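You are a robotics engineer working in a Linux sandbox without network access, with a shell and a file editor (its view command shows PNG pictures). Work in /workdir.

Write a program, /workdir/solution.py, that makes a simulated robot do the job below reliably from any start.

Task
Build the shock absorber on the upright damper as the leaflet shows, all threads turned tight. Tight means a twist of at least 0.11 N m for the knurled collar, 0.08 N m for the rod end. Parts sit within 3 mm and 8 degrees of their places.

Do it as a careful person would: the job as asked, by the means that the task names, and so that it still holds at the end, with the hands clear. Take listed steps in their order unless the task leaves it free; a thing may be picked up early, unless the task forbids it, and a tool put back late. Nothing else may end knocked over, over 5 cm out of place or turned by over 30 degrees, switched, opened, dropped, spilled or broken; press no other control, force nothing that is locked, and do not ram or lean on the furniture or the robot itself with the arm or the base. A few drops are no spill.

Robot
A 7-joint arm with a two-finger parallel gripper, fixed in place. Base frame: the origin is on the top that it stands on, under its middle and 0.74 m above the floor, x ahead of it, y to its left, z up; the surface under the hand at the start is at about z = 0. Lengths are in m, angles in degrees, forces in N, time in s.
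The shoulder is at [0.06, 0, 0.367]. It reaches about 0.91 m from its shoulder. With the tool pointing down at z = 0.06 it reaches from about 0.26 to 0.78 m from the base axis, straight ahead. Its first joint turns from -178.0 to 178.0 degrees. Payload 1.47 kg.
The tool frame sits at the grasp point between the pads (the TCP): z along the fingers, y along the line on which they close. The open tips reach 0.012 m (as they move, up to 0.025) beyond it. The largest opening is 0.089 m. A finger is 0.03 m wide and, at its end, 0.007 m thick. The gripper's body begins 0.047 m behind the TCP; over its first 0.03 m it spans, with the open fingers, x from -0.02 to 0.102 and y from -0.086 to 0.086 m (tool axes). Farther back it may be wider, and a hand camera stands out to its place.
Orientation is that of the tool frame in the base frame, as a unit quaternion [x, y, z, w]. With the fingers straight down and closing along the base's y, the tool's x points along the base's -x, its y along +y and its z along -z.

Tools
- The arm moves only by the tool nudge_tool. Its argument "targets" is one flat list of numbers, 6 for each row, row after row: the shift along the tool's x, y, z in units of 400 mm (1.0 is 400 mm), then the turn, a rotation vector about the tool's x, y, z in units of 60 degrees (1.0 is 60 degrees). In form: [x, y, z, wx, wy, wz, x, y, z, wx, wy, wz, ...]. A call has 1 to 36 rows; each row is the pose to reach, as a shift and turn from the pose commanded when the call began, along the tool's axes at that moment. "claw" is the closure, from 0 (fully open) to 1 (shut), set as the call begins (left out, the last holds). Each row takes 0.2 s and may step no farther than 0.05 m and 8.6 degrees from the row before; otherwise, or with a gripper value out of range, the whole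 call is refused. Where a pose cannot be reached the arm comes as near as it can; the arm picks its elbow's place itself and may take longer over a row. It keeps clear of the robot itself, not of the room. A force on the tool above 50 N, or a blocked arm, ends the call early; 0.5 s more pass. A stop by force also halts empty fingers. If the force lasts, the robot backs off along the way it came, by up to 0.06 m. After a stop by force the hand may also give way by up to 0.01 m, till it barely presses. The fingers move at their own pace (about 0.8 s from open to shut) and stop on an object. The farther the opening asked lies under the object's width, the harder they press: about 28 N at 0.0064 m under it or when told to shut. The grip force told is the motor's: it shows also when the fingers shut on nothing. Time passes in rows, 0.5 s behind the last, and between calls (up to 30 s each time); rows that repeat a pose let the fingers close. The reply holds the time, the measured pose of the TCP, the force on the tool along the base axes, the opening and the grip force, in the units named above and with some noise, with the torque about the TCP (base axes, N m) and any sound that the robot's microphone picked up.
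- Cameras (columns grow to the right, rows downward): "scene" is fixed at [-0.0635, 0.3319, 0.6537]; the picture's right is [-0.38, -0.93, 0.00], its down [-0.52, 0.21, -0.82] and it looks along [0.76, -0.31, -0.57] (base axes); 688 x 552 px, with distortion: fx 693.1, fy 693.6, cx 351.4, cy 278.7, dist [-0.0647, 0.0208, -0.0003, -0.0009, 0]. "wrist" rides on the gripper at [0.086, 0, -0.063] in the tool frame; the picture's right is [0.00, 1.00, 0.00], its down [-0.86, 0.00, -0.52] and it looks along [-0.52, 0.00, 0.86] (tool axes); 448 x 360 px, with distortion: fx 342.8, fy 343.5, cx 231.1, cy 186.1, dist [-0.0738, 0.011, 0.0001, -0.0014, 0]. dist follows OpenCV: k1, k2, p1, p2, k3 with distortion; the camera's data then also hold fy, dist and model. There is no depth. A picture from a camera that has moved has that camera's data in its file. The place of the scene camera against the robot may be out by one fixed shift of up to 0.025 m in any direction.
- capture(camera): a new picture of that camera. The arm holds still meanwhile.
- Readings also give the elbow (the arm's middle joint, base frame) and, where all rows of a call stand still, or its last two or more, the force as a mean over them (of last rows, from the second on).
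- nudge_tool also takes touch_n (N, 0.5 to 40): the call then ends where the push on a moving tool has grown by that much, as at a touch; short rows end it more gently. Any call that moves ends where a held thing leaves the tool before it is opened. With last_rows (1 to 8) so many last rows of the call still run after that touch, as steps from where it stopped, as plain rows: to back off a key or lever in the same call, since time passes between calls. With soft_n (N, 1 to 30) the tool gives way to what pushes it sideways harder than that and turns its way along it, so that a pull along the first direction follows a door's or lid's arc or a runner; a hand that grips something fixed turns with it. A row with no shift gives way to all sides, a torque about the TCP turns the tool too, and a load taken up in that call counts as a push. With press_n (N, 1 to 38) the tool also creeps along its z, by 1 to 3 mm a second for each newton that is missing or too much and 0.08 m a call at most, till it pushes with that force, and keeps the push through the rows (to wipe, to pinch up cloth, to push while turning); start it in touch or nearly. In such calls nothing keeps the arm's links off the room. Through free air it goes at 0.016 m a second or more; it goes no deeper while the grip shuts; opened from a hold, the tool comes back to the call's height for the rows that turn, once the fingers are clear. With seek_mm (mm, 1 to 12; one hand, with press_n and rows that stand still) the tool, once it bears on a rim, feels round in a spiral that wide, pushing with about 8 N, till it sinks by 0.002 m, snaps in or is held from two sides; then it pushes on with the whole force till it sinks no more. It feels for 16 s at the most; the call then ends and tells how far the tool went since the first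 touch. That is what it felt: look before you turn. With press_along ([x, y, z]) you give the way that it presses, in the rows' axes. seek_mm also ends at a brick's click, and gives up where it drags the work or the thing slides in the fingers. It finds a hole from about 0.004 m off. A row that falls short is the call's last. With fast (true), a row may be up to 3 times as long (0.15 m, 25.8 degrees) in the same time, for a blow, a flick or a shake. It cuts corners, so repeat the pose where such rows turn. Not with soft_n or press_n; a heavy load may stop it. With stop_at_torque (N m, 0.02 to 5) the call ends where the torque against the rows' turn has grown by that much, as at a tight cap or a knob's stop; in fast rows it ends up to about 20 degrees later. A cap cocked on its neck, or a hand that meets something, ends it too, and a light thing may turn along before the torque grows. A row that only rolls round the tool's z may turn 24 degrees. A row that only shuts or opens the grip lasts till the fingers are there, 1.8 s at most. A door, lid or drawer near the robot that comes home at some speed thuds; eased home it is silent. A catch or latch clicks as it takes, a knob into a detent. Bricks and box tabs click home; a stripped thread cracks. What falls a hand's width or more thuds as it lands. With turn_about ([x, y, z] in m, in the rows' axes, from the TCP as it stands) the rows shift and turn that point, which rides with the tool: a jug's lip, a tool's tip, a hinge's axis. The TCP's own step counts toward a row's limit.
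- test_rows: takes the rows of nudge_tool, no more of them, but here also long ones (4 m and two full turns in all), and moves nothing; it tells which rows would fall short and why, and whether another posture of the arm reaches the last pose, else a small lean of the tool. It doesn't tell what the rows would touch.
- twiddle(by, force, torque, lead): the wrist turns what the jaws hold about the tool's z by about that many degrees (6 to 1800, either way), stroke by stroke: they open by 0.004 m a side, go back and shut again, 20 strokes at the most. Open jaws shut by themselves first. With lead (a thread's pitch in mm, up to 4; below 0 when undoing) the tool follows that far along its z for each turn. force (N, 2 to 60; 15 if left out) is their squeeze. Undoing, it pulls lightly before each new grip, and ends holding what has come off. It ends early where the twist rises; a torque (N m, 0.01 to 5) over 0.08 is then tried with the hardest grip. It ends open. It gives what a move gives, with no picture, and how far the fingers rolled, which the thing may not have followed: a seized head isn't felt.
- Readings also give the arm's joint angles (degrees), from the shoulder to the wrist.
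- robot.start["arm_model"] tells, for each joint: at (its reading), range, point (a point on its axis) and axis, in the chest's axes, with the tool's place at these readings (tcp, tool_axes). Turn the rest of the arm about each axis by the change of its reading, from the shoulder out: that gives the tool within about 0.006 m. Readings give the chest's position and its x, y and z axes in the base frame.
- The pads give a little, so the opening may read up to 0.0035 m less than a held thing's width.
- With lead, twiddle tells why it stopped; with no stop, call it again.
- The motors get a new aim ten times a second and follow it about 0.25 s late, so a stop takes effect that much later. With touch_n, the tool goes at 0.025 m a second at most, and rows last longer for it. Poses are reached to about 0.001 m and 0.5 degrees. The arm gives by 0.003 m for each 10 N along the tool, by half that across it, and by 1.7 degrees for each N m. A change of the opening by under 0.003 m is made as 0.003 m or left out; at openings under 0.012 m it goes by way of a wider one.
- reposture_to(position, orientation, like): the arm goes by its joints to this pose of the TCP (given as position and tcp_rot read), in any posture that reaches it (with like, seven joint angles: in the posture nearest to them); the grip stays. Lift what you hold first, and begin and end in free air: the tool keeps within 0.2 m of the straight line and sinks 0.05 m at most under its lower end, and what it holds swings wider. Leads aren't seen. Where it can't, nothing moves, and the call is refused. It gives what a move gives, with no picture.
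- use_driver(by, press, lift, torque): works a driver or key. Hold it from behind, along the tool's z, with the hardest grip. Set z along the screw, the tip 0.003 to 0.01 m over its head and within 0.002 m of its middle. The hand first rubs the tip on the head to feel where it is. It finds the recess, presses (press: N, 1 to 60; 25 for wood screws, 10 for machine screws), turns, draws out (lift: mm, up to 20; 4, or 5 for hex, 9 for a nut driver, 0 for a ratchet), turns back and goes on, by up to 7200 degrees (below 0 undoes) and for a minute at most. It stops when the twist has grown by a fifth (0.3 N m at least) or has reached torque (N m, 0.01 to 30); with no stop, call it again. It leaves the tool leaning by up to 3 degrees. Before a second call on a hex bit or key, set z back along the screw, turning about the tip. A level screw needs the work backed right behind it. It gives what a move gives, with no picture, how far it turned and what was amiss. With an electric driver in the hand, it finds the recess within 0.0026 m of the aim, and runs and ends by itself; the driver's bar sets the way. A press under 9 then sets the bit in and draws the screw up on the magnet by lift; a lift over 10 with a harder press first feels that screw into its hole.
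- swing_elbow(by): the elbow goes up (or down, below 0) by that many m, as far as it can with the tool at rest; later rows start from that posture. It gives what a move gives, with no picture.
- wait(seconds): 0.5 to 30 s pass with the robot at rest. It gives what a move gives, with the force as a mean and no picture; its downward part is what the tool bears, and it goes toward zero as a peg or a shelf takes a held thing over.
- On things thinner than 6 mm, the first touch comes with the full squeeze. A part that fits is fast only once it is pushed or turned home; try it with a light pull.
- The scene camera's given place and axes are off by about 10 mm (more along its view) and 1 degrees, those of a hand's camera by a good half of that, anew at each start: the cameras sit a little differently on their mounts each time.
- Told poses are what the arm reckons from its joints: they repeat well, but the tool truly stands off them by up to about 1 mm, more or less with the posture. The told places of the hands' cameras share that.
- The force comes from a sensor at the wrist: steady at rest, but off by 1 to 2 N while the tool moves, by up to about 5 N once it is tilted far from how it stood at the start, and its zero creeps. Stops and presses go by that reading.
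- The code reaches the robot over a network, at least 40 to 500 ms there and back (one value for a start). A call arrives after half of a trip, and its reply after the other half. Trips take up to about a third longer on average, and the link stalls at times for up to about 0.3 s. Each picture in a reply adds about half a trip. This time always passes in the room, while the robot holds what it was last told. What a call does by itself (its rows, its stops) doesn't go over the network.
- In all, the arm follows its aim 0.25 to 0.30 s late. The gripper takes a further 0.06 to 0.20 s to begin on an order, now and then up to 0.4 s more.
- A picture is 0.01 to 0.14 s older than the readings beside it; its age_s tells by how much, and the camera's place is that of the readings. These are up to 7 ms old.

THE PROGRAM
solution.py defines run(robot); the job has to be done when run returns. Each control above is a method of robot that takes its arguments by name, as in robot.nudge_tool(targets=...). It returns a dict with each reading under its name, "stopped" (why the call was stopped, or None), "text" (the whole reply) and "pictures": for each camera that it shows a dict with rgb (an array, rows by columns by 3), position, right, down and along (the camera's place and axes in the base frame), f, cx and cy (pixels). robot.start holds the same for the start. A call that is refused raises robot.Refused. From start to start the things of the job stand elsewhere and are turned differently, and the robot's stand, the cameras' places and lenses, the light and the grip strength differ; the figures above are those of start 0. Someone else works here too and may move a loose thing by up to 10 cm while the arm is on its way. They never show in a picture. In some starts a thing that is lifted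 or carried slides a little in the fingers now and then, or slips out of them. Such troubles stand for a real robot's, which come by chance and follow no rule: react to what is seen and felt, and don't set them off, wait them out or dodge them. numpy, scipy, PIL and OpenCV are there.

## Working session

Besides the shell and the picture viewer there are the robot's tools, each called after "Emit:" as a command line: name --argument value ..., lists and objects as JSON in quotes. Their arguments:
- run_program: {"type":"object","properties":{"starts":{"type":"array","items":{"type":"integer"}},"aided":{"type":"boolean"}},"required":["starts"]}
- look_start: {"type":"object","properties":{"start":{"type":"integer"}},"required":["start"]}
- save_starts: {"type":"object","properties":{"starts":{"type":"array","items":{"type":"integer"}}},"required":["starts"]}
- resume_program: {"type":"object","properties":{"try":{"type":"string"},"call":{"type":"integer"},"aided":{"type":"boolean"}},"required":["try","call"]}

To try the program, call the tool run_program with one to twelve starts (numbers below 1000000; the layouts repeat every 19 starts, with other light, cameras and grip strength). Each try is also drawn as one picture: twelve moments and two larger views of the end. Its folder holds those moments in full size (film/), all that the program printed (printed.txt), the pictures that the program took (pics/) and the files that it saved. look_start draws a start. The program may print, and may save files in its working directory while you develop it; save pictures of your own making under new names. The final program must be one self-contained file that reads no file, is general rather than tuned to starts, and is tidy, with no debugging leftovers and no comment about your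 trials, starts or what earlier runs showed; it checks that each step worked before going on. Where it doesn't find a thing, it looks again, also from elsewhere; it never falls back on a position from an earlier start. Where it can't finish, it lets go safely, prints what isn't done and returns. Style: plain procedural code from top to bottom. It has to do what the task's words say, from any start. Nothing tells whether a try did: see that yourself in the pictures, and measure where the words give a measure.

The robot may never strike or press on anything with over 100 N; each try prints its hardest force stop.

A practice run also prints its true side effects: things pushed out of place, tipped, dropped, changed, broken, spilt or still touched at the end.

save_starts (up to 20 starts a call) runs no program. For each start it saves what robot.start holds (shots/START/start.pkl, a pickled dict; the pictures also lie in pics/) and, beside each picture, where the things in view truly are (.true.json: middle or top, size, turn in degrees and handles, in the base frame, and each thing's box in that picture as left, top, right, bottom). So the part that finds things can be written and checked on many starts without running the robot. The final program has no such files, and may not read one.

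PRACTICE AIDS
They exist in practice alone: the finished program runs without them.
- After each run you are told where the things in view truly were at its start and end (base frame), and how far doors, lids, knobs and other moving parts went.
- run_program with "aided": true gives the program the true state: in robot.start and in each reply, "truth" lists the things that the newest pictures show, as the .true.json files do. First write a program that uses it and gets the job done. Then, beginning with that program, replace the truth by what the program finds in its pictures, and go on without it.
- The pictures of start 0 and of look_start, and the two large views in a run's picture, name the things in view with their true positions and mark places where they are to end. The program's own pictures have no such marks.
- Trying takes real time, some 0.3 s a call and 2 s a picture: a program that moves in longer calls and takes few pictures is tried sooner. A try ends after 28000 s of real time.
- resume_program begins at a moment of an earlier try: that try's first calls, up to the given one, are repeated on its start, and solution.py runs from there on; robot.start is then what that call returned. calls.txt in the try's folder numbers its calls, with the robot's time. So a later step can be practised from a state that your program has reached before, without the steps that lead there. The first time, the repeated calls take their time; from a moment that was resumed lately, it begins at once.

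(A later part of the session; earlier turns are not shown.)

View /workdir/w/m.png

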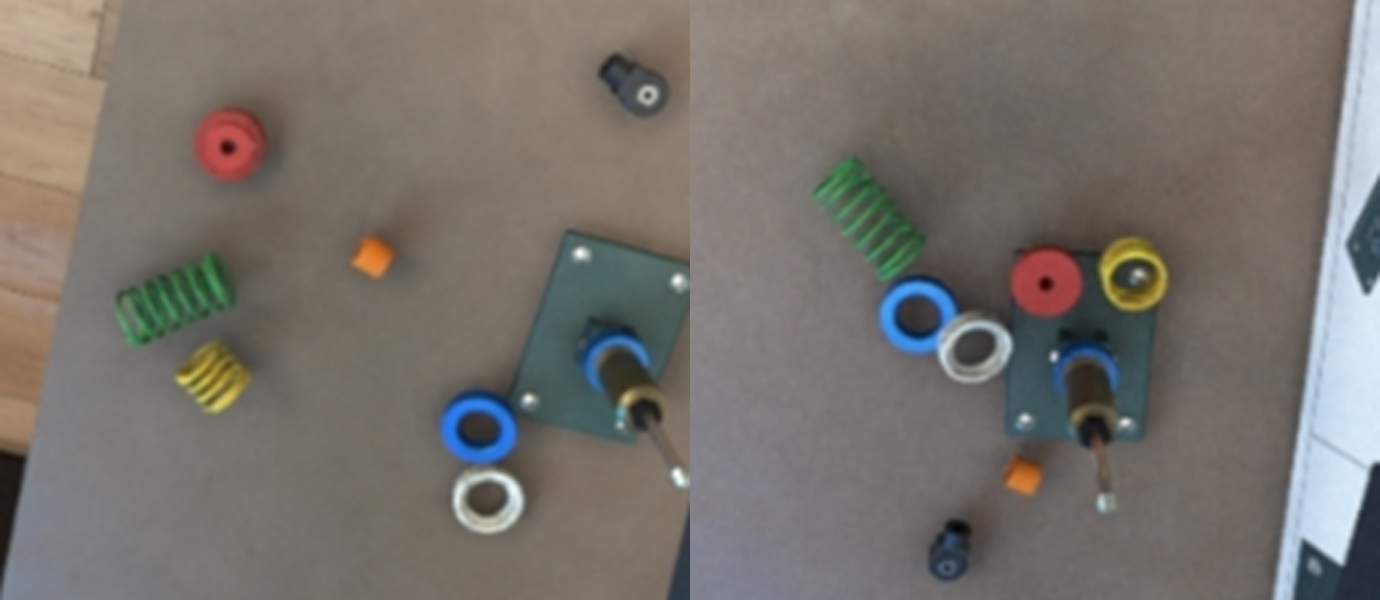

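```bash
cd /workdir && wc -l src/*.py && ls runs | tail -30
```

```text
   67 src/a_head.py
  235 src/b_arm.py
  114 src/c_cam.py
  141 src/d_find.py
  179 src/e_parts.py
  262 src/f_handle.py
  217 src/g_build.py
   39 src/z_run.py
 1254 total
030_start14
030_start15
030_start5
030_start6
031_start13
031_start16
031_start17
031_start7
032_start15
033_start15
034_start15
035_start12
035_start13
035_start15
035_start16
035_start17
035_start18
036_start0
036_start1
036_start8
037_start19
037_start20
037_start21
037_start22
037_start23
037_start26
037_start27
037_start28
037_start29
037_start30
```

```bash
cd /workdir && cat src/a_head.py src/b_arm.py src/c_cam.py
```

```text
"""Builds the shock absorber on the upright damper, in the order that the leaflet shows."""
import contextlib
import itertools

import cv2
import numpy as np
from scipy.optimize import least_squares
from scipy.spatial.transform import Rotation

# The parts, in the leaflet's order (m). rings: the outline as (height, radius) from the part's
# lower end; width: what the jaws close on; tips: how high the fingertips hold it; seat: the height
# of its lower end on the damper; gap: the opening with which the fingertips press on its top.
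PARTS = {
    'knurled collar': dict(hue=150, rings=[(0, .017), (.009, .017)], width=.034, tips=.0015, seat=.038),
    'short spring': dict(hue=272, rings=[(0, .013), (.022, .013)], width=.026, tips=.012, seat=.041, gap=.022),
    'spring divider': dict(hue='white', rings=[(0, .016), (.009, .016)], width=.032, tips=.0015, seat=.060, gap=.024),
    'bump stop': dict(hue=304, rings=[(0, .0075), (.013, .0075)], width=.015, tips=.003, seat=.081, gap=.009),
    'long spring': dict(hue=209, rings=[(0, .013), (.048, .013)], width=.026, tips=.030, seat=.066, gap=.014),
    'spring cup': dict(hue=5, rings=[(0, .010), (.004, .015), (.012, .015)], width=.030, tips=.003, seat=.110, gap=.014),
    'rod end': dict(hue='black', rings=[(0, .006), (.008, .006)], width=.0105, tips=.013, seat=.128),
}
EYE_HEIGHT, EYE_RADIUS, EYE_THICKNESS = .0205, .0095, .0105    # the rod end's flat eye
ROD_TIP = .130
PLATE = np.array([.045, .032, .006])                           # half length, half width, top
SCREWS = np.array([[x, y, .007] for x in (-.0365, .0365) for y in (-.0235, .0235)])
LEAFLET_WIDTH, LEAFLET_DEPTH, LEAFLET_HEIGHT, LEAFLET_SLOPE = .42, .193, .265, 55.0
TIPPING_LEAN = 52                                              # of the hand, as it takes a lying part
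SKEWS = (-30, -15, 15, 30)                                     # of the jaws against a lying part, at a pinch
CATCH = 17                                                     # the turn after which a thread has caught
UP = np.array([0.0, 0.0, 1.0])
DIRECTIONS = np.array([[np.cos(a), np.sin(a)] for a in np.radians(np.arange(0, 360, 10))])

S = {}    # what is known in this run: readings, aim, camera mount, damper, parts


def heading(angle):
    return np.array([np.cos(np.radians(angle)), np.sin(np.radians(angle)), 0.0])


def bearing(vector):
    return np.degrees(np.arctan2(vector[1], vector[0]))


def wrap(angle):
    return (angle + 180) % 360 - 180


def turn(axis, angle):
    return Rotation.from_rotvec(np.asarray(axis, float) * angle, degrees=True).as_matrix()


def turn_between(first, second):
    """Rotation vector in degrees from one orientation to another, in the first one's axes."""
    return Rotation.from_matrix(first.T @ second).as_rotvec(degrees=True)


def hand(yaw, lean=0.0):
    """Fingers down with the camera towards yaw; a positive lean lowers the camera's side."""
    return turn(UP, yaw) @ np.diag([1.0, -1.0, -1.0]) @ turn([0, 1, 0], -lean)


class Trouble(Exception):
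    """A step that cannot be finished."""


class Slipped(Exception):
    """The held part has left the fingers."""


# ---------------------------------------------------------------- the arm and the room around it

def forward(joints):
    """TCP, tool axes, and a point and the direction of each joint's axis."""
    model = S['model']
    axes, shift, points, directions = np.eye(3), np.zeros(3), [], []
    for axis, point, change in zip(model['axis'], model['point'], joints - model['at']):
        points.append(axes @ point + shift)
        directions.append(axes @ axis)
        spin = cv2.Rodrigues(axis * np.radians(change))[0]
        shift, axes = shift + axes @ (point - spin @ point), axes @ spin
    return (axes @ model['tcp'] + shift + S['chest'], axes @ model['tool_axes'].T,
            np.array(points) + S['chest'], np.array(directions))


def azimuth(place):
    return bearing(place - S['shoulder'])


def radius(place):
    return np.linalg.norm((place - S['shoulder'])[:2])


def yaw_lean(axes):
    yaw = bearing(axes[:, 1]) + 90
    return yaw, np.degrees(np.arctan2(-axes[:, 2] @ heading(yaw), -axes[2, 2]))


def posture(place, axes, easy=True):
    """Elbow-up joint angles for a pose, or None if it is not within (easy) reach."""
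    towards = azimuth(place - 0.2 * axes[:, 2])
    joints = np.array([towards, 10, 0, 90, 0, 80, wrap(towards - yaw_lean(axes)[0])])
    for _ in range(40):
        tcp, tool, points, directions = forward(joints)
        error = np.r_[place - tcp, 0.3 * tool @ np.radians(turn_between(tool, axes))]
        if np.linalg.norm(error) < 5e-4:
            free = 25 < joints[3] < 174 and (-20 if abs(joints[4]) < 5 else 15) < joints[5] < 160
            return joints if not easy or free and np.abs(joints[[0, 4, 6]]).max() < 160 else None
        slopes = np.delete(np.vstack([np.cross(directions, tcp - points).T, 0.3 * directions.T]), 2, 1)
        step = np.linalg.solve(slopes.T @ slopes + 1e-5 * np.eye(6), slopes.T @ error)
        joints += np.insert(np.degrees(step) * min(1, 0.4 / np.abs(step).max()), 2, 0)
    return None


def finger_length(opening):
    return np.interp(opening, [.035, .045, .060, .089], [.025, .0237, .0212, .0125])


def hand_points(opening):
    """Points that fill the fingers, body and camera, in the tool frame."""
    tip, y = finger_length(opening), opening / 2
    finger = [(-.0155, .0155, y, y + .007, tip - .011, tip, .006),
              (-.0155, .0155, y, y + .014, -.015, tip - .011, .008),
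              (-.017, .017, y, y + .032, -.030, -.015, .012),
              (-.017, .017, .010, y + .048, -.085, -.032, .016)]
    boxes = finger + [(a, b, -d, -c, e, f, g) for a, b, c, d, e, f, g in finger] + [
        (-.021, .029, -.05, .05, -.080, -.047, .017), (-.040, .040, -.05, .05, -.260, -.080, .030),
        (.060, .110, -.025, .025, -.100, -.063, .017), (.036, .085, -.015, .015, -.125, -.085, .020),
        (-.055, -.030, -.017, .017, -.118, -.081, .018)]
    grids = [np.meshgrid(*[np.linspace(box[k], box[k + 1], int((box[k + 1] - box[k]) / box[6]) + 2)
                           for k in (0, 2, 4)]) for box in boxes]
    return np.vstack([np.stack(grid, -1).reshape(-1, 3) for grid in grids])


def box_distance(points, middle, half, yaw=0.0):
    outside = np.abs((points - middle) @ turn(UP, yaw)) - half
    return np.linalg.norm(np.maximum(outside, 0), axis=1) + np.minimum(outside.max(1), 0)


def post_distance(points, place, size, top):
    aside, above = np.linalg.norm(points[:, :2] - place[:2], axis=1) - size, points[:, 2] - top
    return np.hypot(np.maximum(aside, 0), np.maximum(above, 0)) + np.minimum(np.maximum(aside, above), 0)


def fixture_gaps(points, damper=True):
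    """Distance of each point from the robot's stand, the damper and the leaflet."""
    gaps = [box_distance(points, [0, .038, .0925], [.140, .173, .015]) - 0.002,
            post_distance(points, np.zeros(2), .11, .08), post_distance(points, S['shoulder'], .09, .45)]
    if 'damper' in S and damper:
        gaps += [box_distance(points, S['damper'], PLATE, S['along']) - 0.001,
                 post_distance(points, S['damper'], .014, .084),
                 post_distance(points, S['damper'], .004, ROD_TIP + .002)]
        gaps += [post_distance(points, S['damper'], max(PARTS[name]['width'] / 2, EYE_RADIUS) + .001,
                               PARTS[name]['seat'] + length(name)) for name in S['fitted']]
    if 'leaflet' in S:
        foot, yaw = S['leaflet']
        along, front, height = ((points - foot) @ turn(UP, yaw)).T
        slope = np.radians(LEAFLET_SLOPE)
        gaps += [front + LEAFLET_DEPTH,
                 np.max([np.abs(along) - LEAFLET_WIDTH / 2, height - LEAFLET_HEIGHT,
                         front * np.sin(slope) + height * np.cos(slope)], 0) - 0.004]
    return np.min(gaps, 0)


def clearance(points, ignore=()):
    """Least distance from points to the fixtures and to the parts that lie about."""
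    gaps = [fixture_gaps(points, 'damper' not in ignore)]
    for name, (middle, axes) in S['places'].items():
        if name not in ignore:
            body = outline(name, middle, axes)
            size = np.linalg.norm((body - middle)[:, :2], axis=1).max()
            gaps.append(post_distance(points, middle, size, body[:, 2].max()) - 0.001)
    return np.min(gaps)


def room_at(place, axes, opening, ignore=()):
    return clearance(place + hand_points(opening) @ axes.T, ignore)


def reachable(place, axes):
    """The arm reaches the pose, with its forearm clear of the room."""
    joints = posture(place, axes)
    if joints is None:
        return False
    points = forward(joints)[2]
    forearm = np.linspace(points[3], place - 0.25 * axes[:, 2], 8)
    return clearance(forearm) > 0.065 and forearm[:, 2].min() > 0.08


def note(reply):
    S['at'] = np.array(reply['position'], float)
    S['axes'] = Rotation.from_quat(reply['tcp_rot']).as_matrix()
    S['force'], S['torque'] = np.array(reply['ft_force']), np.array(reply['torque'])
    S['joints'], S['width'] = np.array(reply['joint angles']), reply['grip_width']
    return not reply['stopped']


def follow(poses, **options):
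    """Runs the TCP through (place, axes) poses; False if the arm stopped or fell short on the way."""
    for first in range(0, len(poses), 36):
        place, axes = S['aim']
        rows = [np.r_[axes.T @ (p - place) / 0.4, turn_between(axes, a) / 60] for p, a in poses[first:first + 36]]
        S['aim'] = poses[first + len(rows) - 1]
        arrived = note(S['robot'].nudge_tool(targets=np.concatenate(rows).tolist(), **options))
        arrived = arrived and np.linalg.norm(S['at'] - S['aim'][0]) < 0.007
        if not arrived:
            S['aim'] = S['at'], S['axes']
        if S['held'] and abs(S['width'] - S['gripped']) > 0.004:
            raise Slipped()
        if not arrived:
            return False
    return True


def line(start, goal, step=0.04):
    twist = turn_between(start[1], goal[1])
    count = int(max(np.linalg.norm(goal[0] - start[0]) / step, np.linalg.norm(twist) / 8)) + 1
    return [(start[0] + (goal[0] - start[0]) * share, start[1] @ turn(twist, share))
            for share in np.arange(1, count + 1) / count]


def move(place, axes=None, step=0.04, **options):
    return follow(line(S['aim'], (place, S['aim'][1] if axes is None else axes), step), **options)


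def rise(by):
    move(S['aim'][0] + by * UP)


def jaws(opening):
    S['opening'] = float(np.clip(opening, 0, 0.089))
    follow([S['aim']] * 3, claw=1 - S['opening'] / 0.089)


def settle(place, axes, within=0.0012):
    """Corrects the aim till the measured pose is the wanted one."""
    for _ in range(3):
        if np.linalg.norm(S['at'] - place) < within and np.linalg.norm(turn_between(S['axes'], axes)) < 0.7:
            break
        S['aim'] = S['at'], S['axes']
        move(place, axes)


def arc(start, goal):
    """Poses along an even turn of all joints, which keeps the wrist off its limits and its dead point."""
    ends = [posture(*pose, easy=False) for pose in (start, goal)]
    if any(end is None for end in ends):
        return line(start, goal)
    ends[0][6] = S['joints'][6] + wrap(ends[0][6] - S['joints'][6])
    poses = [start]
    fine = [forward(joints)[:2] for joints in np.linspace(*ends, int(np.abs(ends[1] - ends[0]).max()) + 2)]
    for pose, after in zip(fine[:-1], fine[1:]):
        if np.linalg.norm(after[0] - poses[-1][0]) > 0.042 or np.linalg.norm(turn_between(poses[-1][1], after[1])) > 8:
            poses.append(pose)
    return poses[1:] + line(poses[-1], goal)


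def route(place, axes):
    """The lowest way to a pose that keeps the hand, and what it holds, clear of everything."""
    start, points = S['aim'], hand_points(S['opening'])
    if S['held']:
        points = np.vstack([points, outline(S['held'], *S['hold'])])
    ends = [p + points @ a.T for p, a in (start, (place, axes))]
    margin = min(0.012, *(clearance(end) - 0.001 for end in ends))
    floor = min(0.06, *(end[:, 2].min() - 0.004 for end in ends))
    poses = arc(start, (place, axes))
    for height in np.arange(max(start[0][2], place[2]), 0.40, 0.03):
        if all(clearance(p + points @ a.T) > margin and (p + points @ a.T)[:, 2].min() > floor for p, a in poses):
            break
        high = [(np.r_[p[:2], height], a) for p, a in (start, (place, axes))]
        poses = line(start, high[0]) + arc(*high) + line(high[1], (place, axes))
    return poses


def raise_elbow():
    if abs(S['joints'][2]) > 25:
        with contextlib.suppress(S['robot'].Refused):
            note(S['robot'].swing_elbow(by=0.3))


def mend_posture():
    """Brings a wound-up arm back to its usual posture, high above the table and away from the leaflet."""
    debug('! posture', np.round(S['joints']))
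    rise(max(0.3 - S['at'][2], 0))
    place = S['shoulder'] * [1, 1, 0] + 0.45 * heading(azimuth(S['damper'])) + 0.4 * UP
    place, axes = place + 0.08 * heading(S['leaflet'][1] + 90), hand(azimuth(place))
    move(place)
    with contextlib.suppress(S['robot'].Refused):
        note(S['robot'].reposture_to(position=place.tolist(), like=posture(place, axes, easy=False).tolist(),
                                     orientation=Rotation.from_matrix(axes).as_quat().tolist()))
    S['aim'] = S['at'], S['axes']


def travel(place, axes):
    for attempt in range(4):
        if 'leaflet' in S and (attempt == 2 or S['joints'][5] < -35):
            mend_posture()
        follow(route(place, axes))
        if np.linalg.norm(S['at'] - place) < 0.004 and np.linalg.norm(turn_between(S['axes'], axes)) < 2:
            return settle(place, axes)
        debug('! travel off', np.round((S['at'] - place) * 1000, 1))
        S['aim'] = S['at'], S['axes']
    raise Trouble('the arm does not get to where it is needed')

# ---------------------------------------------------------------- pictures

def view_of(picture):
    rgb = cv2.GaussianBlur(picture['rgb'].astype(np.float32), (0, 0), 0.6) + 6
    return dict(rgb=rgb, origin=np.array(picture['position'], float), fix=np.zeros(6),
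                axes=np.array([picture['right'], picture['down'], picture['along']], float).T,
                matrix=np.array([[picture['f'], 0, picture['cx']],
                                 [0, picture.get('fy', picture['f']), picture['cy']], [0, 0, 1]]),
                dist=np.array(picture.get('dist', np.zeros(5)), float))


def camera_pose(view):
    fix = view['fix']
    return (view['origin'] + view['axes'] @ fix[:3],
            view['axes'] @ Rotation.from_rotvec(fix[3:]).as_matrix())


def project(view, points):
    origin, axes = camera_pose(view)
    local = (np.asarray(points) - origin) @ axes
    depth = np.maximum(local[..., 2], 1e-3)
    x, y = np.clip(local[..., 0] / depth, -1.5, 1.5), np.clip(local[..., 1] / depth, -1.5, 1.5)
    k1, k2, p1, p2, k3 = view['dist']
    r2 = x * x + y * y
    gain = 1 + r2 * (k1 + r2 * (k2 + r2 * k3))
    u = x * gain + 2 * p1 * x * y + p2 * (r2 + 2 * x * x)
    v = y * gain + p1 * (r2 + 2 * y * y) + 2 * p2 * x * y
    m = view['matrix']
    return np.stack([m[0, 0] * u + m[0, 2], m[1, 1] * v + m[1, 2]], -1)


def on_level(view, pixel, height):
    """Where the ray through a pixel meets the given height."""
    origin, axes = camera_pose(view)
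    x, y = cv2.undistortPoints(np.array([[pixel]], float), view['matrix'], view['dist'])[0, 0]
    ray = axes @ [x, y, 1.0]
    return origin + ray * (height - origin[2]) / min(ray[2], -1e-3)


def sample(view, image, points):
    """The image at a grid of points in the room; zero where they are out of the picture."""
    pixels = project(view, points).astype(np.float32)
    return cv2.remap(image, pixels[..., 0], pixels[..., 1], cv2.INTER_LINEAR)


def ring(radius, count=48):
    angles = np.arange(count) * 2 * np.pi / count
    return radius * np.stack([np.cos(angles), np.sin(angles), 0 * angles], -1)


def tints(rgb):
    """Logarithms of red over green, blue over green, and brightness."""
    logs = np.log(np.maximum(rgb, 1))
    return logs[..., 0] - logs[..., 1], logs[..., 2] - logs[..., 1], logs.mean(-1)


def tints_round(view, place, radii):
    """The median tints on rings round a place on the table, or None if they are out of the picture."""
    seen = sample(view, view['rgb'], np.array([ring(size) + place + 0.005 * UP for size in radii]))
    seen = seen[seen.min(-1) > 5]
    return np.median(tints(seen), 1) if len(seen) > 70 else None


def spot_damper(view):
    """Rough place of the damper: a blue cap on a plate that is darker and greener than the table."""
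    red, blue, _ = tints(view['rgb'])
    count, _, stats, middles = cv2.connectedComponentsWithStats((blue - red > 0.7).astype(np.uint8))
    best, least = None, 4.0
    for k in range(1, count):
        place = on_level(view, middles[k], 0.026) * [1, 1, 0]
        size = np.sqrt(stats[k, cv2.CC_STAT_AREA]) * np.linalg.norm(place - view['origin']) / view['matrix'][0, 0]
        plate, table = (tints_round(view, place, radii) for radii in ((.022, .026, .030), (.065, .075, .085)))
        if 0.2 < np.linalg.norm(place) < 0.9 and plate is not None and table is not None:
            misfit = np.linalg.norm((np.r_[plate - table, size] - [-.35, .1, -.3, .018]) / [.07, .04, .13, .004])
            if misfit < least:
                best, least = place, misfit
    return best


def spot_screws(view, place, yaws):
    """The plate's middle, its heading and the pixels of its screw heads (None where hidden)."""
    step, half = 0.0005, 190
    x, y = np.meshgrid(*2 * [np.arange(-half, half + 1) * step])
    grid = np.stack([place[0] + x, place[1] + y, 0 * x + SCREWS[0, 2]], -1)
    flat = np.log(np.maximum(sample(view, np.ascontiguousarray(view['rgb'][..., 0]), grid), 6))
    disc = cv2.getStructuringElement(cv2.MORPH_ELLIPSE, (23, 23))
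    heads = cv2.morphologyEx(cv2.GaussianBlur(flat, (0, 0), 1), cv2.MORPH_TOPHAT, disc)
    heads = np.minimum(heads, 0.6)
    spots = cv2.GaussianBlur(heads, (0, 0), 3) - cv2.GaussianBlur(heads, (0, 0), 9)
    reach, best = 70, (-1, None, None)
    for yaw, scale in itertools.product(yaws, np.arange(0.85, 1.16, 0.03)):
        offsets = np.rint(scale * SCREWS @ turn(UP, yaw).T / step).astype(int)[:, :2] + half - reach
        total = sum(spots[j:j + 2 * reach + 1, i:i + 2 * reach + 1] for i, j in offsets)
        _, score, _, corner = cv2.minMaxLoc(total)
        if score > best[0]:
            best = (score, yaw, offsets + corner)
    score, yaw, cells = best
    pixels = []
    for i, j in cells:
        patch = flat[j - 13:j + 14, i - 13:i + 14]
        rim = np.concatenate([patch[0], patch[-1], patch[:, 0], patch[:, -1]])
        _, labels = cv2.connectedComponents((patch > np.median(rim) + 0.4).astype(np.uint8))
        inner = [k for k in np.unique(labels[8:19, 8:19]) if k]
        head = np.isin(labels, inner).astype(np.uint8)
        pixels.append(None)
        if head.any() and not (head[[0, -1]].any() or head[:, [0, -1]].any()):
            moments = cv2.moments(cv2.convexHull(cv2.findNonZero(head)))
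            if 70 < moments['m00'] < 330:
                middle = np.array([moments['m10'], moments['m01'], 0]) / moments['m00']
                pixels[-1] = project(view, grid[j - 13, i - 13] + middle * step)
    middle = np.mean([grid[j, i] for i, j in cells], 0) * [1, 1, 0]
    return middle, yaw, pixels
```

```bash
cd /workdir && cat src/d_find.py src/e_parts.py
```

```text
# ---------------------------------------------------------------- finding the damper and the leaflet

def look():
    view = view_of(S['robot'].capture(camera='wrist')['pictures']['wrist'])
    view.update(fix=S['mount'], at=S['at'], tool=S['axes'], opening=S['width'])
    return view


def viewpoint(target, distance):
    """A pose from which the hand's camera looks down at a point, or None."""
    for yaw, lean in itertools.product((0, 40, -40, 80, -80), (-15, -30, 0, -40)):
        axes = hand(azimuth(target) + yaw, lean)
        place = target - axes @ (S['lens'] + distance * S['gaze'])
        if room_at(place, axes, 0.089) > 0.02 and reachable(place, axes):
            return place, axes
    return None


def damper_guesses():
    """Likely places of the damper, from the first pictures and then from a look around."""
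    for picture in S['robot'].start['pictures'].values():
        yield spot_damper(view_of(picture))
    towards = azimuth(S['at'])
    tucked = S['shoulder'] * [1, 1, 0] + 0.25 * heading(towards) + 0.45 * UP
    travel(tucked, S['aim'][1])
    yield spot_damper(view_of(S['robot'].capture(camera='scene')['pictures']['scene']))
    for yaw in (140, 95, 45, -45, -95, -140):
        travel(tucked, hand(towards + yaw))
        yield spot_damper(look())


def find_damper():
    for guess in damper_guesses():
        if guess is None:
            continue
        roll = wrap(yaw_lean(S['aim'][1])[0] - azimuth(S['at']) + S['joints'][6]) - S['joints'][6]
        over = S['shoulder'] * [1, 1, 0] + 0.33 * heading(azimuth(guess)) + 0.37 * UP
        move(np.r_[S['aim'][0][:2], over[2]])
        travel(over, hand(azimuth(over) + np.clip(roll, -140, 140)))
        travel(over, hand(azimuth(over)))
        raise_elbow()
        pose = viewpoint(guess, 0.43)
        if pose is not None:
            travel(*pose)
        view = look()
        place = spot_damper(view)
        if place is not None:
            place, yaw, pixels = spot_screws(view, place, azimuth(place) + np.arange(-90, 90, 2))
            if sum(pixel is not None for pixel in pixels) >= 2:
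                return place, yaw
    raise Trouble('the damper was not found')


def outward():
    """The heading of the plate's long side, away from the robot."""
    return S['along'] + 180 * (abs(wrap(S['along'] - azimuth(S['damper']))) > 90)


def feel_rod():
    """Shuts the jaws on the bare rod from two sides, which draws the hand exactly over it."""
    for roll in (90, 0):
        tool = hand(outward() - roll * np.sign(wrap(outward() - azimuth(S['damper'])) + 1e-6))
        travel(S['damper'] + 0.175 * UP, tool)
        jaws(0.03)
        if not move(S['damper'] + 0.145 * UP, step=0.005, touch_n=5):
            raise Trouble('the fingers do not get round the rod')
        jaws(0)
        follow([S['aim']] * 2)
        if not 0.003 < S['width'] < 0.007:
            raise Trouble('the rod is not where it was seen')
        S['damper'] = S['damper'] + (S['at'] - S['damper']) @ tool[:, 1] * tool[:, 1]
        jaws(0.03)
        rise(0.03)
    jaws(0.089)


def fit_mount(views, place, yaw, felt):
    """Fits the camera's mount, the plate's heading and, unless it was felt, its place to the screws."""
    sightings = [(view, k, pixel) for view in views
                 for k, pixel in enumerate(spot_screws(dict(view, fix=S['mount']), place, yaw + np.arange(-4, 5, 2))[2])
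                 if pixel is not None]
    if len(sightings) < 12:
        raise Trouble('the damper could not be measured')

    def misses(values):
        screws = SCREWS @ turn(UP, values[6]).T + place + np.r_[values[7:], 0]
        return np.concatenate([project(dict(view, fix=values[:6]), screws[k]) - pixel for view, k, pixel in sightings]
                              + [values[:6] / 0.05, values[7:] * (1e5 if felt else 1)])

    fit = least_squares(misses, np.r_[S['mount'], yaw, 0, 0], loss='soft_l1', f_scale=0.5, x_scale='jac')
    debug('calib', len(sightings), np.median(np.abs(fit.fun)), np.abs(fit.fun).max(), fit.x, place + np.r_[fit.x[7:], 0])
    if np.median(np.abs(fit.fun)) > 1.0:
        raise Trouble('the damper could not be measured')
    S['mount'], S['along'], S['damper'] = fit.x[:6], fit.x[6], place + np.r_[fit.x[7:], 0]


def calibrate(place, yaw):
    """Measures the damper's place and the camera's mount, by looking from all round and by touch."""
    views = []
    for roll, height, aside, lean in ((0, .30, .07, 0), (0, .17, 0, 0), (-60, .17, .03, 0), (-125, .17, 0, 0),
                                      (-90, .28, .04, 0), (0, .22, 0, -20), (60, .17, .03, 0),
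                                      (125, .17, 0, 0), (90, .28, .04, 0), (0, .19, .06, 0)):
        towards = azimuth(place) + roll
        travel(place + aside * heading(towards) + height * UP, hand(towards, lean))
        views.append(look())
    fit_mount(views, place, yaw, felt=False)
    fit_mount(views, S['damper'], S['along'], felt=False)
    feel_rod()
    fit_mount(views, S['damper'], S['along'], felt=True)


def find_leaflet(views):
    """The middle of the leaflet's foot and its heading, with its front to the left of that."""
    kinds = []    # per view: 1 for the paper, -1 for the brown table, 0 for the rest
    table = [tints_round(view, S['damper'], (.06, .07, .08)) for view in views]
    table = np.median([tint[0] - tint[1] for tint in table if tint is not None])
    for view in views:
        red, blue, light = tints(view['rgb'])
        brown = red - blue > table - 0.12
        paper = ~brown & (light > np.percentile(light, 99) - 0.5)
        paper = cv2.morphologyEx(paper.astype(np.uint8), cv2.MORPH_CLOSE, np.ones((5, 5)))
        _, labels, stats, _ = cv2.connectedComponentsWithStats(paper)
        sheet = np.isin(labels, 1 + np.flatnonzero(stats[1:, cv2.CC_STAT_AREA] > 3000))
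        kinds.append(np.where(sheet, 1, np.where(brown, -1, 0)).astype(np.float32))
    along, back = np.meshgrid(np.arange(-.46, .46, .002), np.arange(.02, .24, .001))
    span, best = int(LEAFLET_WIDTH / .002), (0, None, None)
    for yaw in np.add.outer([0, 180], S['along'] + np.arange(-12, 12.1, 0.5)).ravel():
        grid = S['damper'] + along[..., None] * heading(yaw) + back[..., None] * heading(yaw - 90)
        seen = np.clip(sum(sample(view, kind, grid) for view, kind in zip(views, kinds)), -1, 1)
        seen = cv2.blur(seen, (1, 5))
        step = np.roll(seen, -3, 0) - np.maximum(np.roll(seen, 3, 0), -0.5)
        score = cv2.blur(step, (span, 1), borderType=cv2.BORDER_CONSTANT)[6:-6]
        row, column = np.unravel_index(np.argmax(score), score.shape)
        if score[row, column] > best[0]:
            best = score[row, column], grid[row + 6, column], yaw
    debug('leaflet', best)
    if best[0] < 0.5:
        raise Trouble('the leaflet was not found')
    return best[1:]


# ---------------------------------------------------------------- finding the parts

def length(name):
    return EYE_HEIGHT + EYE_RADIUS if name == 'rod end' else PARTS[name]['rings'][-1][0]


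def outline(name, middle, axes):
    """Points on a part's edges. Its z runs from its lower end up, its y through the rod end's eye."""
    points = [ring(size) + height * UP for height, size in PARTS[name]['rings']]
    if name == 'rod end':
        points += [ring(EYE_RADIUS)[:, [0, 2, 1]] + [0, side * EYE_THICKNESS / 2, EYE_HEIGHT] for side in (-1, 1)]
    return middle + (np.vstack(points) - length(name) / 2 * UP) @ axes.T


def open_ground(view):
    """The pixels in which neither a fixture nor a finger hides the table."""
    rows, columns = view['rgb'].shape[:2]
    pixels = np.stack(np.meshgrid(np.arange(1.5, columns, 4), np.arange(1.5, rows, 4)), -1)
    origin, axes = camera_pose(view)
    rays = cv2.undistortPoints(pixels.reshape(-1, 1, 2), view['matrix'], view['dist'])[:, 0]
    rays = np.c_[rays, np.ones(len(rays))] @ axes.T
    rays /= np.maximum(-rays[:, 2:], 0.05)
    gaps = np.min([fixture_gaps(origin + rays * (origin[2] - height))
                   for height in np.arange(0.002, min(origin[2], LEAFLET_HEIGHT), 0.012)], 0)
    free = (cv2.resize(gaps.reshape(pixels.shape[:2]), (columns, rows)) > 0.001).astype(np.uint8)
    points = hand_points(view['opening'])
    for side in (-1, 1):
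        finger = points[(points[:, 1] * side > 0) & (points[:, 2] > -0.031)]
        hull = cv2.convexHull(project(view, view['at'] + finger @ view['tool'].T).astype(np.int32))
        cv2.fillConvexPoly(free, hull, 0)
    return cv2.erode(free, np.ones((5, 5)), borderType=cv2.BORDER_CONSTANT, borderValue=0) > 0


def contrasts(view, free):
    """The tints of each pixel less those of the table around it."""
    span = 0.075 * view['matrix'][0, 0] / view['origin'][2]
    shrink = 15 / span
    small = cv2.resize(view['rgb'], None, fx=shrink, fy=shrink, interpolation=cv2.INTER_AREA)
    hidden = cv2.resize((~free).astype(np.float32), small.shape[1::-1], interpolation=cv2.INTER_AREA) > 0.1
    small = cv2.inpaint(np.clip(small, 0, 255).astype(np.uint8), hidden.astype(np.uint8), 3, cv2.INPAINT_NS)
    table = cv2.resize(cv2.medianBlur(small, 15).astype(np.float32), free.shape[::-1])
    return [own - around for own, around in zip(tints(view['rgb']), tints(table))]


def likeness(name, red, blue, light):
    """How strongly each pixel shows the part's colour."""
    hue, strength = PARTS[name]['hue'], np.hypot(red, blue)
    if hue == 'white':
        return 1.3 * light * (strength < 0.3)
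    if hue == 'black':
        return (0.6 * -light + 0.5 * np.clip(blue - red, -0.4, 0.3)) * ((strength < 0.42) | (blue > abs(red) / 2))
    off = np.abs(wrap(np.degrees(np.arctan2(blue, red)) - hue))
    return strength * (off < (15 if 250 < hue < 330 else 25))


def resting(name, lean, place, yaw):
    """A part's pose on the table, its top leaning towards yaw: 0 upright, 90 lying, 180 upside down."""
    axes = turn(UP, yaw) @ turn([0, 1, 0], lean) @ turn(UP, 90)
    return np.r_[place[:2], -outline(name, np.zeros(3), axes)[:, 2].min()], axes


def silhouette(view, name, strength, blob, free):
    """How far a blob extends in each of a ring of directions, and where that is its own edge."""
    plain = PARTS[name]['hue'] in ('white', 'black')
    grow = int(0.006 * view['matrix'][0, 0] / view['origin'][2]) | 1 if plain else 3
    near = cv2.fillConvexPoly(np.zeros(blob.shape, np.uint8), cv2.convexHull(np.argwhere(blob)[:, ::-1]), 1)
    near = cv2.dilate(near, cv2.getStructuringElement(cv2.MORPH_ELLIPSE, (grow, grow))) * free
    if plain:    # shadows blur the tints of these, but only their own edges are sharp
        logs = cv2.GaussianBlur(np.log(view['rgb']), (0, 0), 0.7) * 1000
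        slopes = [cv2.Sobel(logs, cv2.CV_32F, *way, scale=1 / 8).astype(np.int16) for way in ((1, 0), (0, 1))]
        least = max(50, 7 * np.median(np.abs(slopes[0][free])))
        pixels = np.argwhere(cv2.Canny(*slopes, least, 2 * least, L2gradient=True) * near)[:, ::-1]
    else:
        x, y, width, height = cv2.boundingRect(near)
        fine = cv2.resize((strength * near)[y:y + height, x:x + width], None, fx=3, fy=3)
        pixels = (np.argwhere(fine > 0.42 * np.percentile(strength[blob], 75))[:, ::-1] - 1) / 3 + [x, y]
    if len(pixels) < 12:
        return None, np.zeros(len(DIRECTIONS), bool)
    extents = pixels @ DIRECTIONS.T
    outer = np.rint(pixels[extents.argmax(0)]).astype(int)
    return extents.max(0), cv2.erode(free.astype(np.uint8), np.ones((5, 5)))[outer[:, 1], outer[:, 0]] > 0


def fit_outline(view, name, pose_of, guess, extents, own, boss=None):
    """Fits pose_of(values) to a silhouette; gives the values and the misfit in m."""
    scale = np.linalg.norm(pose_of(guess)[0] - view['origin']) / view['matrix'][0, 0] * 1000

    def misses(values):
        middle, axes = pose_of(values[1:])
        model = (project(view, outline(name, middle, axes)) @ DIRECTIONS.T).max(0)
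        result = [((model - extents) * scale + values[0])[own], 3 * values[:1]]
        if boss is not None:
            eye = middle + axes[:, 2] * (EYE_HEIGHT - length(name) / 2) + EYE_THICKNESS / 2 * UP
            result += 4 * [(project(view, eye) - boss) * scale]
        return np.concatenate(result)

    fit = least_squares(misses, np.r_[0, guess], loss='soft_l1', f_scale=0.5, x_scale='jac', max_nfev=15)
    return fit.x[1:], np.sqrt(np.mean(fit.fun ** 2)) / 1000


def spot_boss(light, blob, pixel):
    """The pixel in the middle of the bright ring on the rod end's eye."""
    def shifted(by):
        return cv2.warpAffine(light, np.c_[np.eye(2), by / pixel], light.shape[::-1])

    response = np.min([shifted(0.0025 * way) - shifted(0.0055 * way) for way in DIRECTIONS[::4]], 0)
    near = cv2.fillConvexPoly(np.zeros(blob.shape, np.uint8), cv2.convexHull(np.argwhere(blob)[:, ::-1]), 1)
    return np.array(cv2.minMaxLoc(cv2.GaussianBlur(response, (0, 0), 0.8), near)[3], float)


def spot_part(view, name, free, colours):
    """The best match for a loose part in a view: (misfit, pose, share of its outline seen), or None."""
    strength = likeness(name, *colours).astype(np.float32) * free
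    joined = cv2.morphologyEx((strength > 0.2).astype(np.uint8), cv2.MORPH_CLOSE, np.ones((7, 7)))
    count, labels, stats, middles = cv2.connectedComponentsWithStats(joined)
    across = max(length(name), PARTS[name]['width'])
    stances = [(0, 0), (90, 0), (90, 60), (90, 120)]
    if name == 'rod end':
        stances = [(0, 0), (0, 90), (94, 0), (94, 90), (94, 180), (94, 270)]
    best = None
    for k in range(1, count):
        place = on_level(view, middles[k], length(name) / 2 if name != 'rod end' else 0.006)
        pixel = np.linalg.norm(place - view['origin']) / view['matrix'][0, 0]
        blob = (labels == k) & (strength > 0.2)
        if not 0.4 * across < stats[k, 2:4].max() * pixel < 2.2 * across or np.percentile(strength[blob], 75) < 0.3:
            continue
        extents, own = silhouette(view, name, strength, blob, free)
        for lean, yaw in stances if own.mean() > 0.6 else ():
            boss = spot_boss(colours[2], blob, pixel) if lean == 94 else None
            values, misfit = fit_outline(view, name, lambda v: resting(name, lean, v, v[2]),
                                         np.r_[place[:2], yaw], extents, own, boss)
            misfit += 0.001 * (1 - own.mean())
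            unlikely = 0.3 * pixel * (lean == 90) + 0.001 * (lean == 0 and name == 'rod end' and not S['stood'])
            if misfit < 0.0012 + 0.7 * pixel and (best is None or misfit + unlikely < best[0]):
                best = misfit + unlikely, resting(name, lean, values, values[2]), own.mean()
    return best


def spot_parts(view, names):
    """The matches of the named parts in a view; the coloured ones come first and hide what is behind."""
    free = open_ground(view)
    colours, found = contrasts(view, free), {}
    taken = np.zeros(free.shape, np.uint8)
    for name in names:
        if PARTS[name]['hue'] not in ('white', 'black'):
            taken[free & (likeness(name, *colours) > 0.55)] = 1
    taken = cv2.morphologyEx(taken, cv2.MORPH_OPEN, np.ones((2, 2)))
    for name in sorted(names, key=lambda name: {'white': 1, 'black': 2}.get(PARTS[name]['hue'], 0)):
        plain = PARTS[name]['hue'] in ('white', 'black')
        match = spot_part(view, name, free & ~(plain & (cv2.dilate(taken, np.ones((7, 7))) > 0)), colours)
        if match:
            found[name] = match
            cv2.fillConvexPoly(taken, cv2.convexHull(project(view, outline(name, *match[1])).astype(np.int32)), 1)
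    return found


def level_edges(view):
    slope = cv2.Sobel(cv2.GaussianBlur(np.log(view['rgb']), (0, 0), 0.8), cv2.CV_32F, 0, 1, scale=1 / 8)
    size = np.linalg.norm(slope, axis=2)
    return size ** 2 / (size ** 2 + 0.06 ** 2)


def spot_slide(first, view, name, hold):
    """How far a part has slid out of the fingers since the first view."""
    body = outline(name, *hold)
    pixels = project(first, first['at'] + body @ first['tool'].T)
    mask = cv2.fillConvexPoly(np.zeros(first['rgb'].shape[:2], np.uint8), cv2.convexHull(pixels.astype(np.int32)), 1)
    rows, columns = np.nonzero(cv2.dilate(cv2.erode(mask, np.ones((1, 11))), np.ones((15, 1))))
    before, edges = level_edges(first)[rows, columns], level_edges(view)
    slides, scores = np.arange(-0.008, 0.0101, 0.0002), []
    for slide in slides:
        moved = project(first, first['at'] + (body + [0, 0, slide]) @ first['tool'].T)
        to_row, to_column = (np.polyval(np.polyfit(pixels[:, k], moved[:, k], 1), own)
                             for k, own in ((1, rows), (0, columns)))
        after = cv2.remap(edges, *(np.float32(own[None]) for own in (to_column, to_row)), cv2.INTER_LINEAR)
        scores.append(np.corrcoef(before, after[0])[0, 1])
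    return slides[np.argmax(scores)]
```

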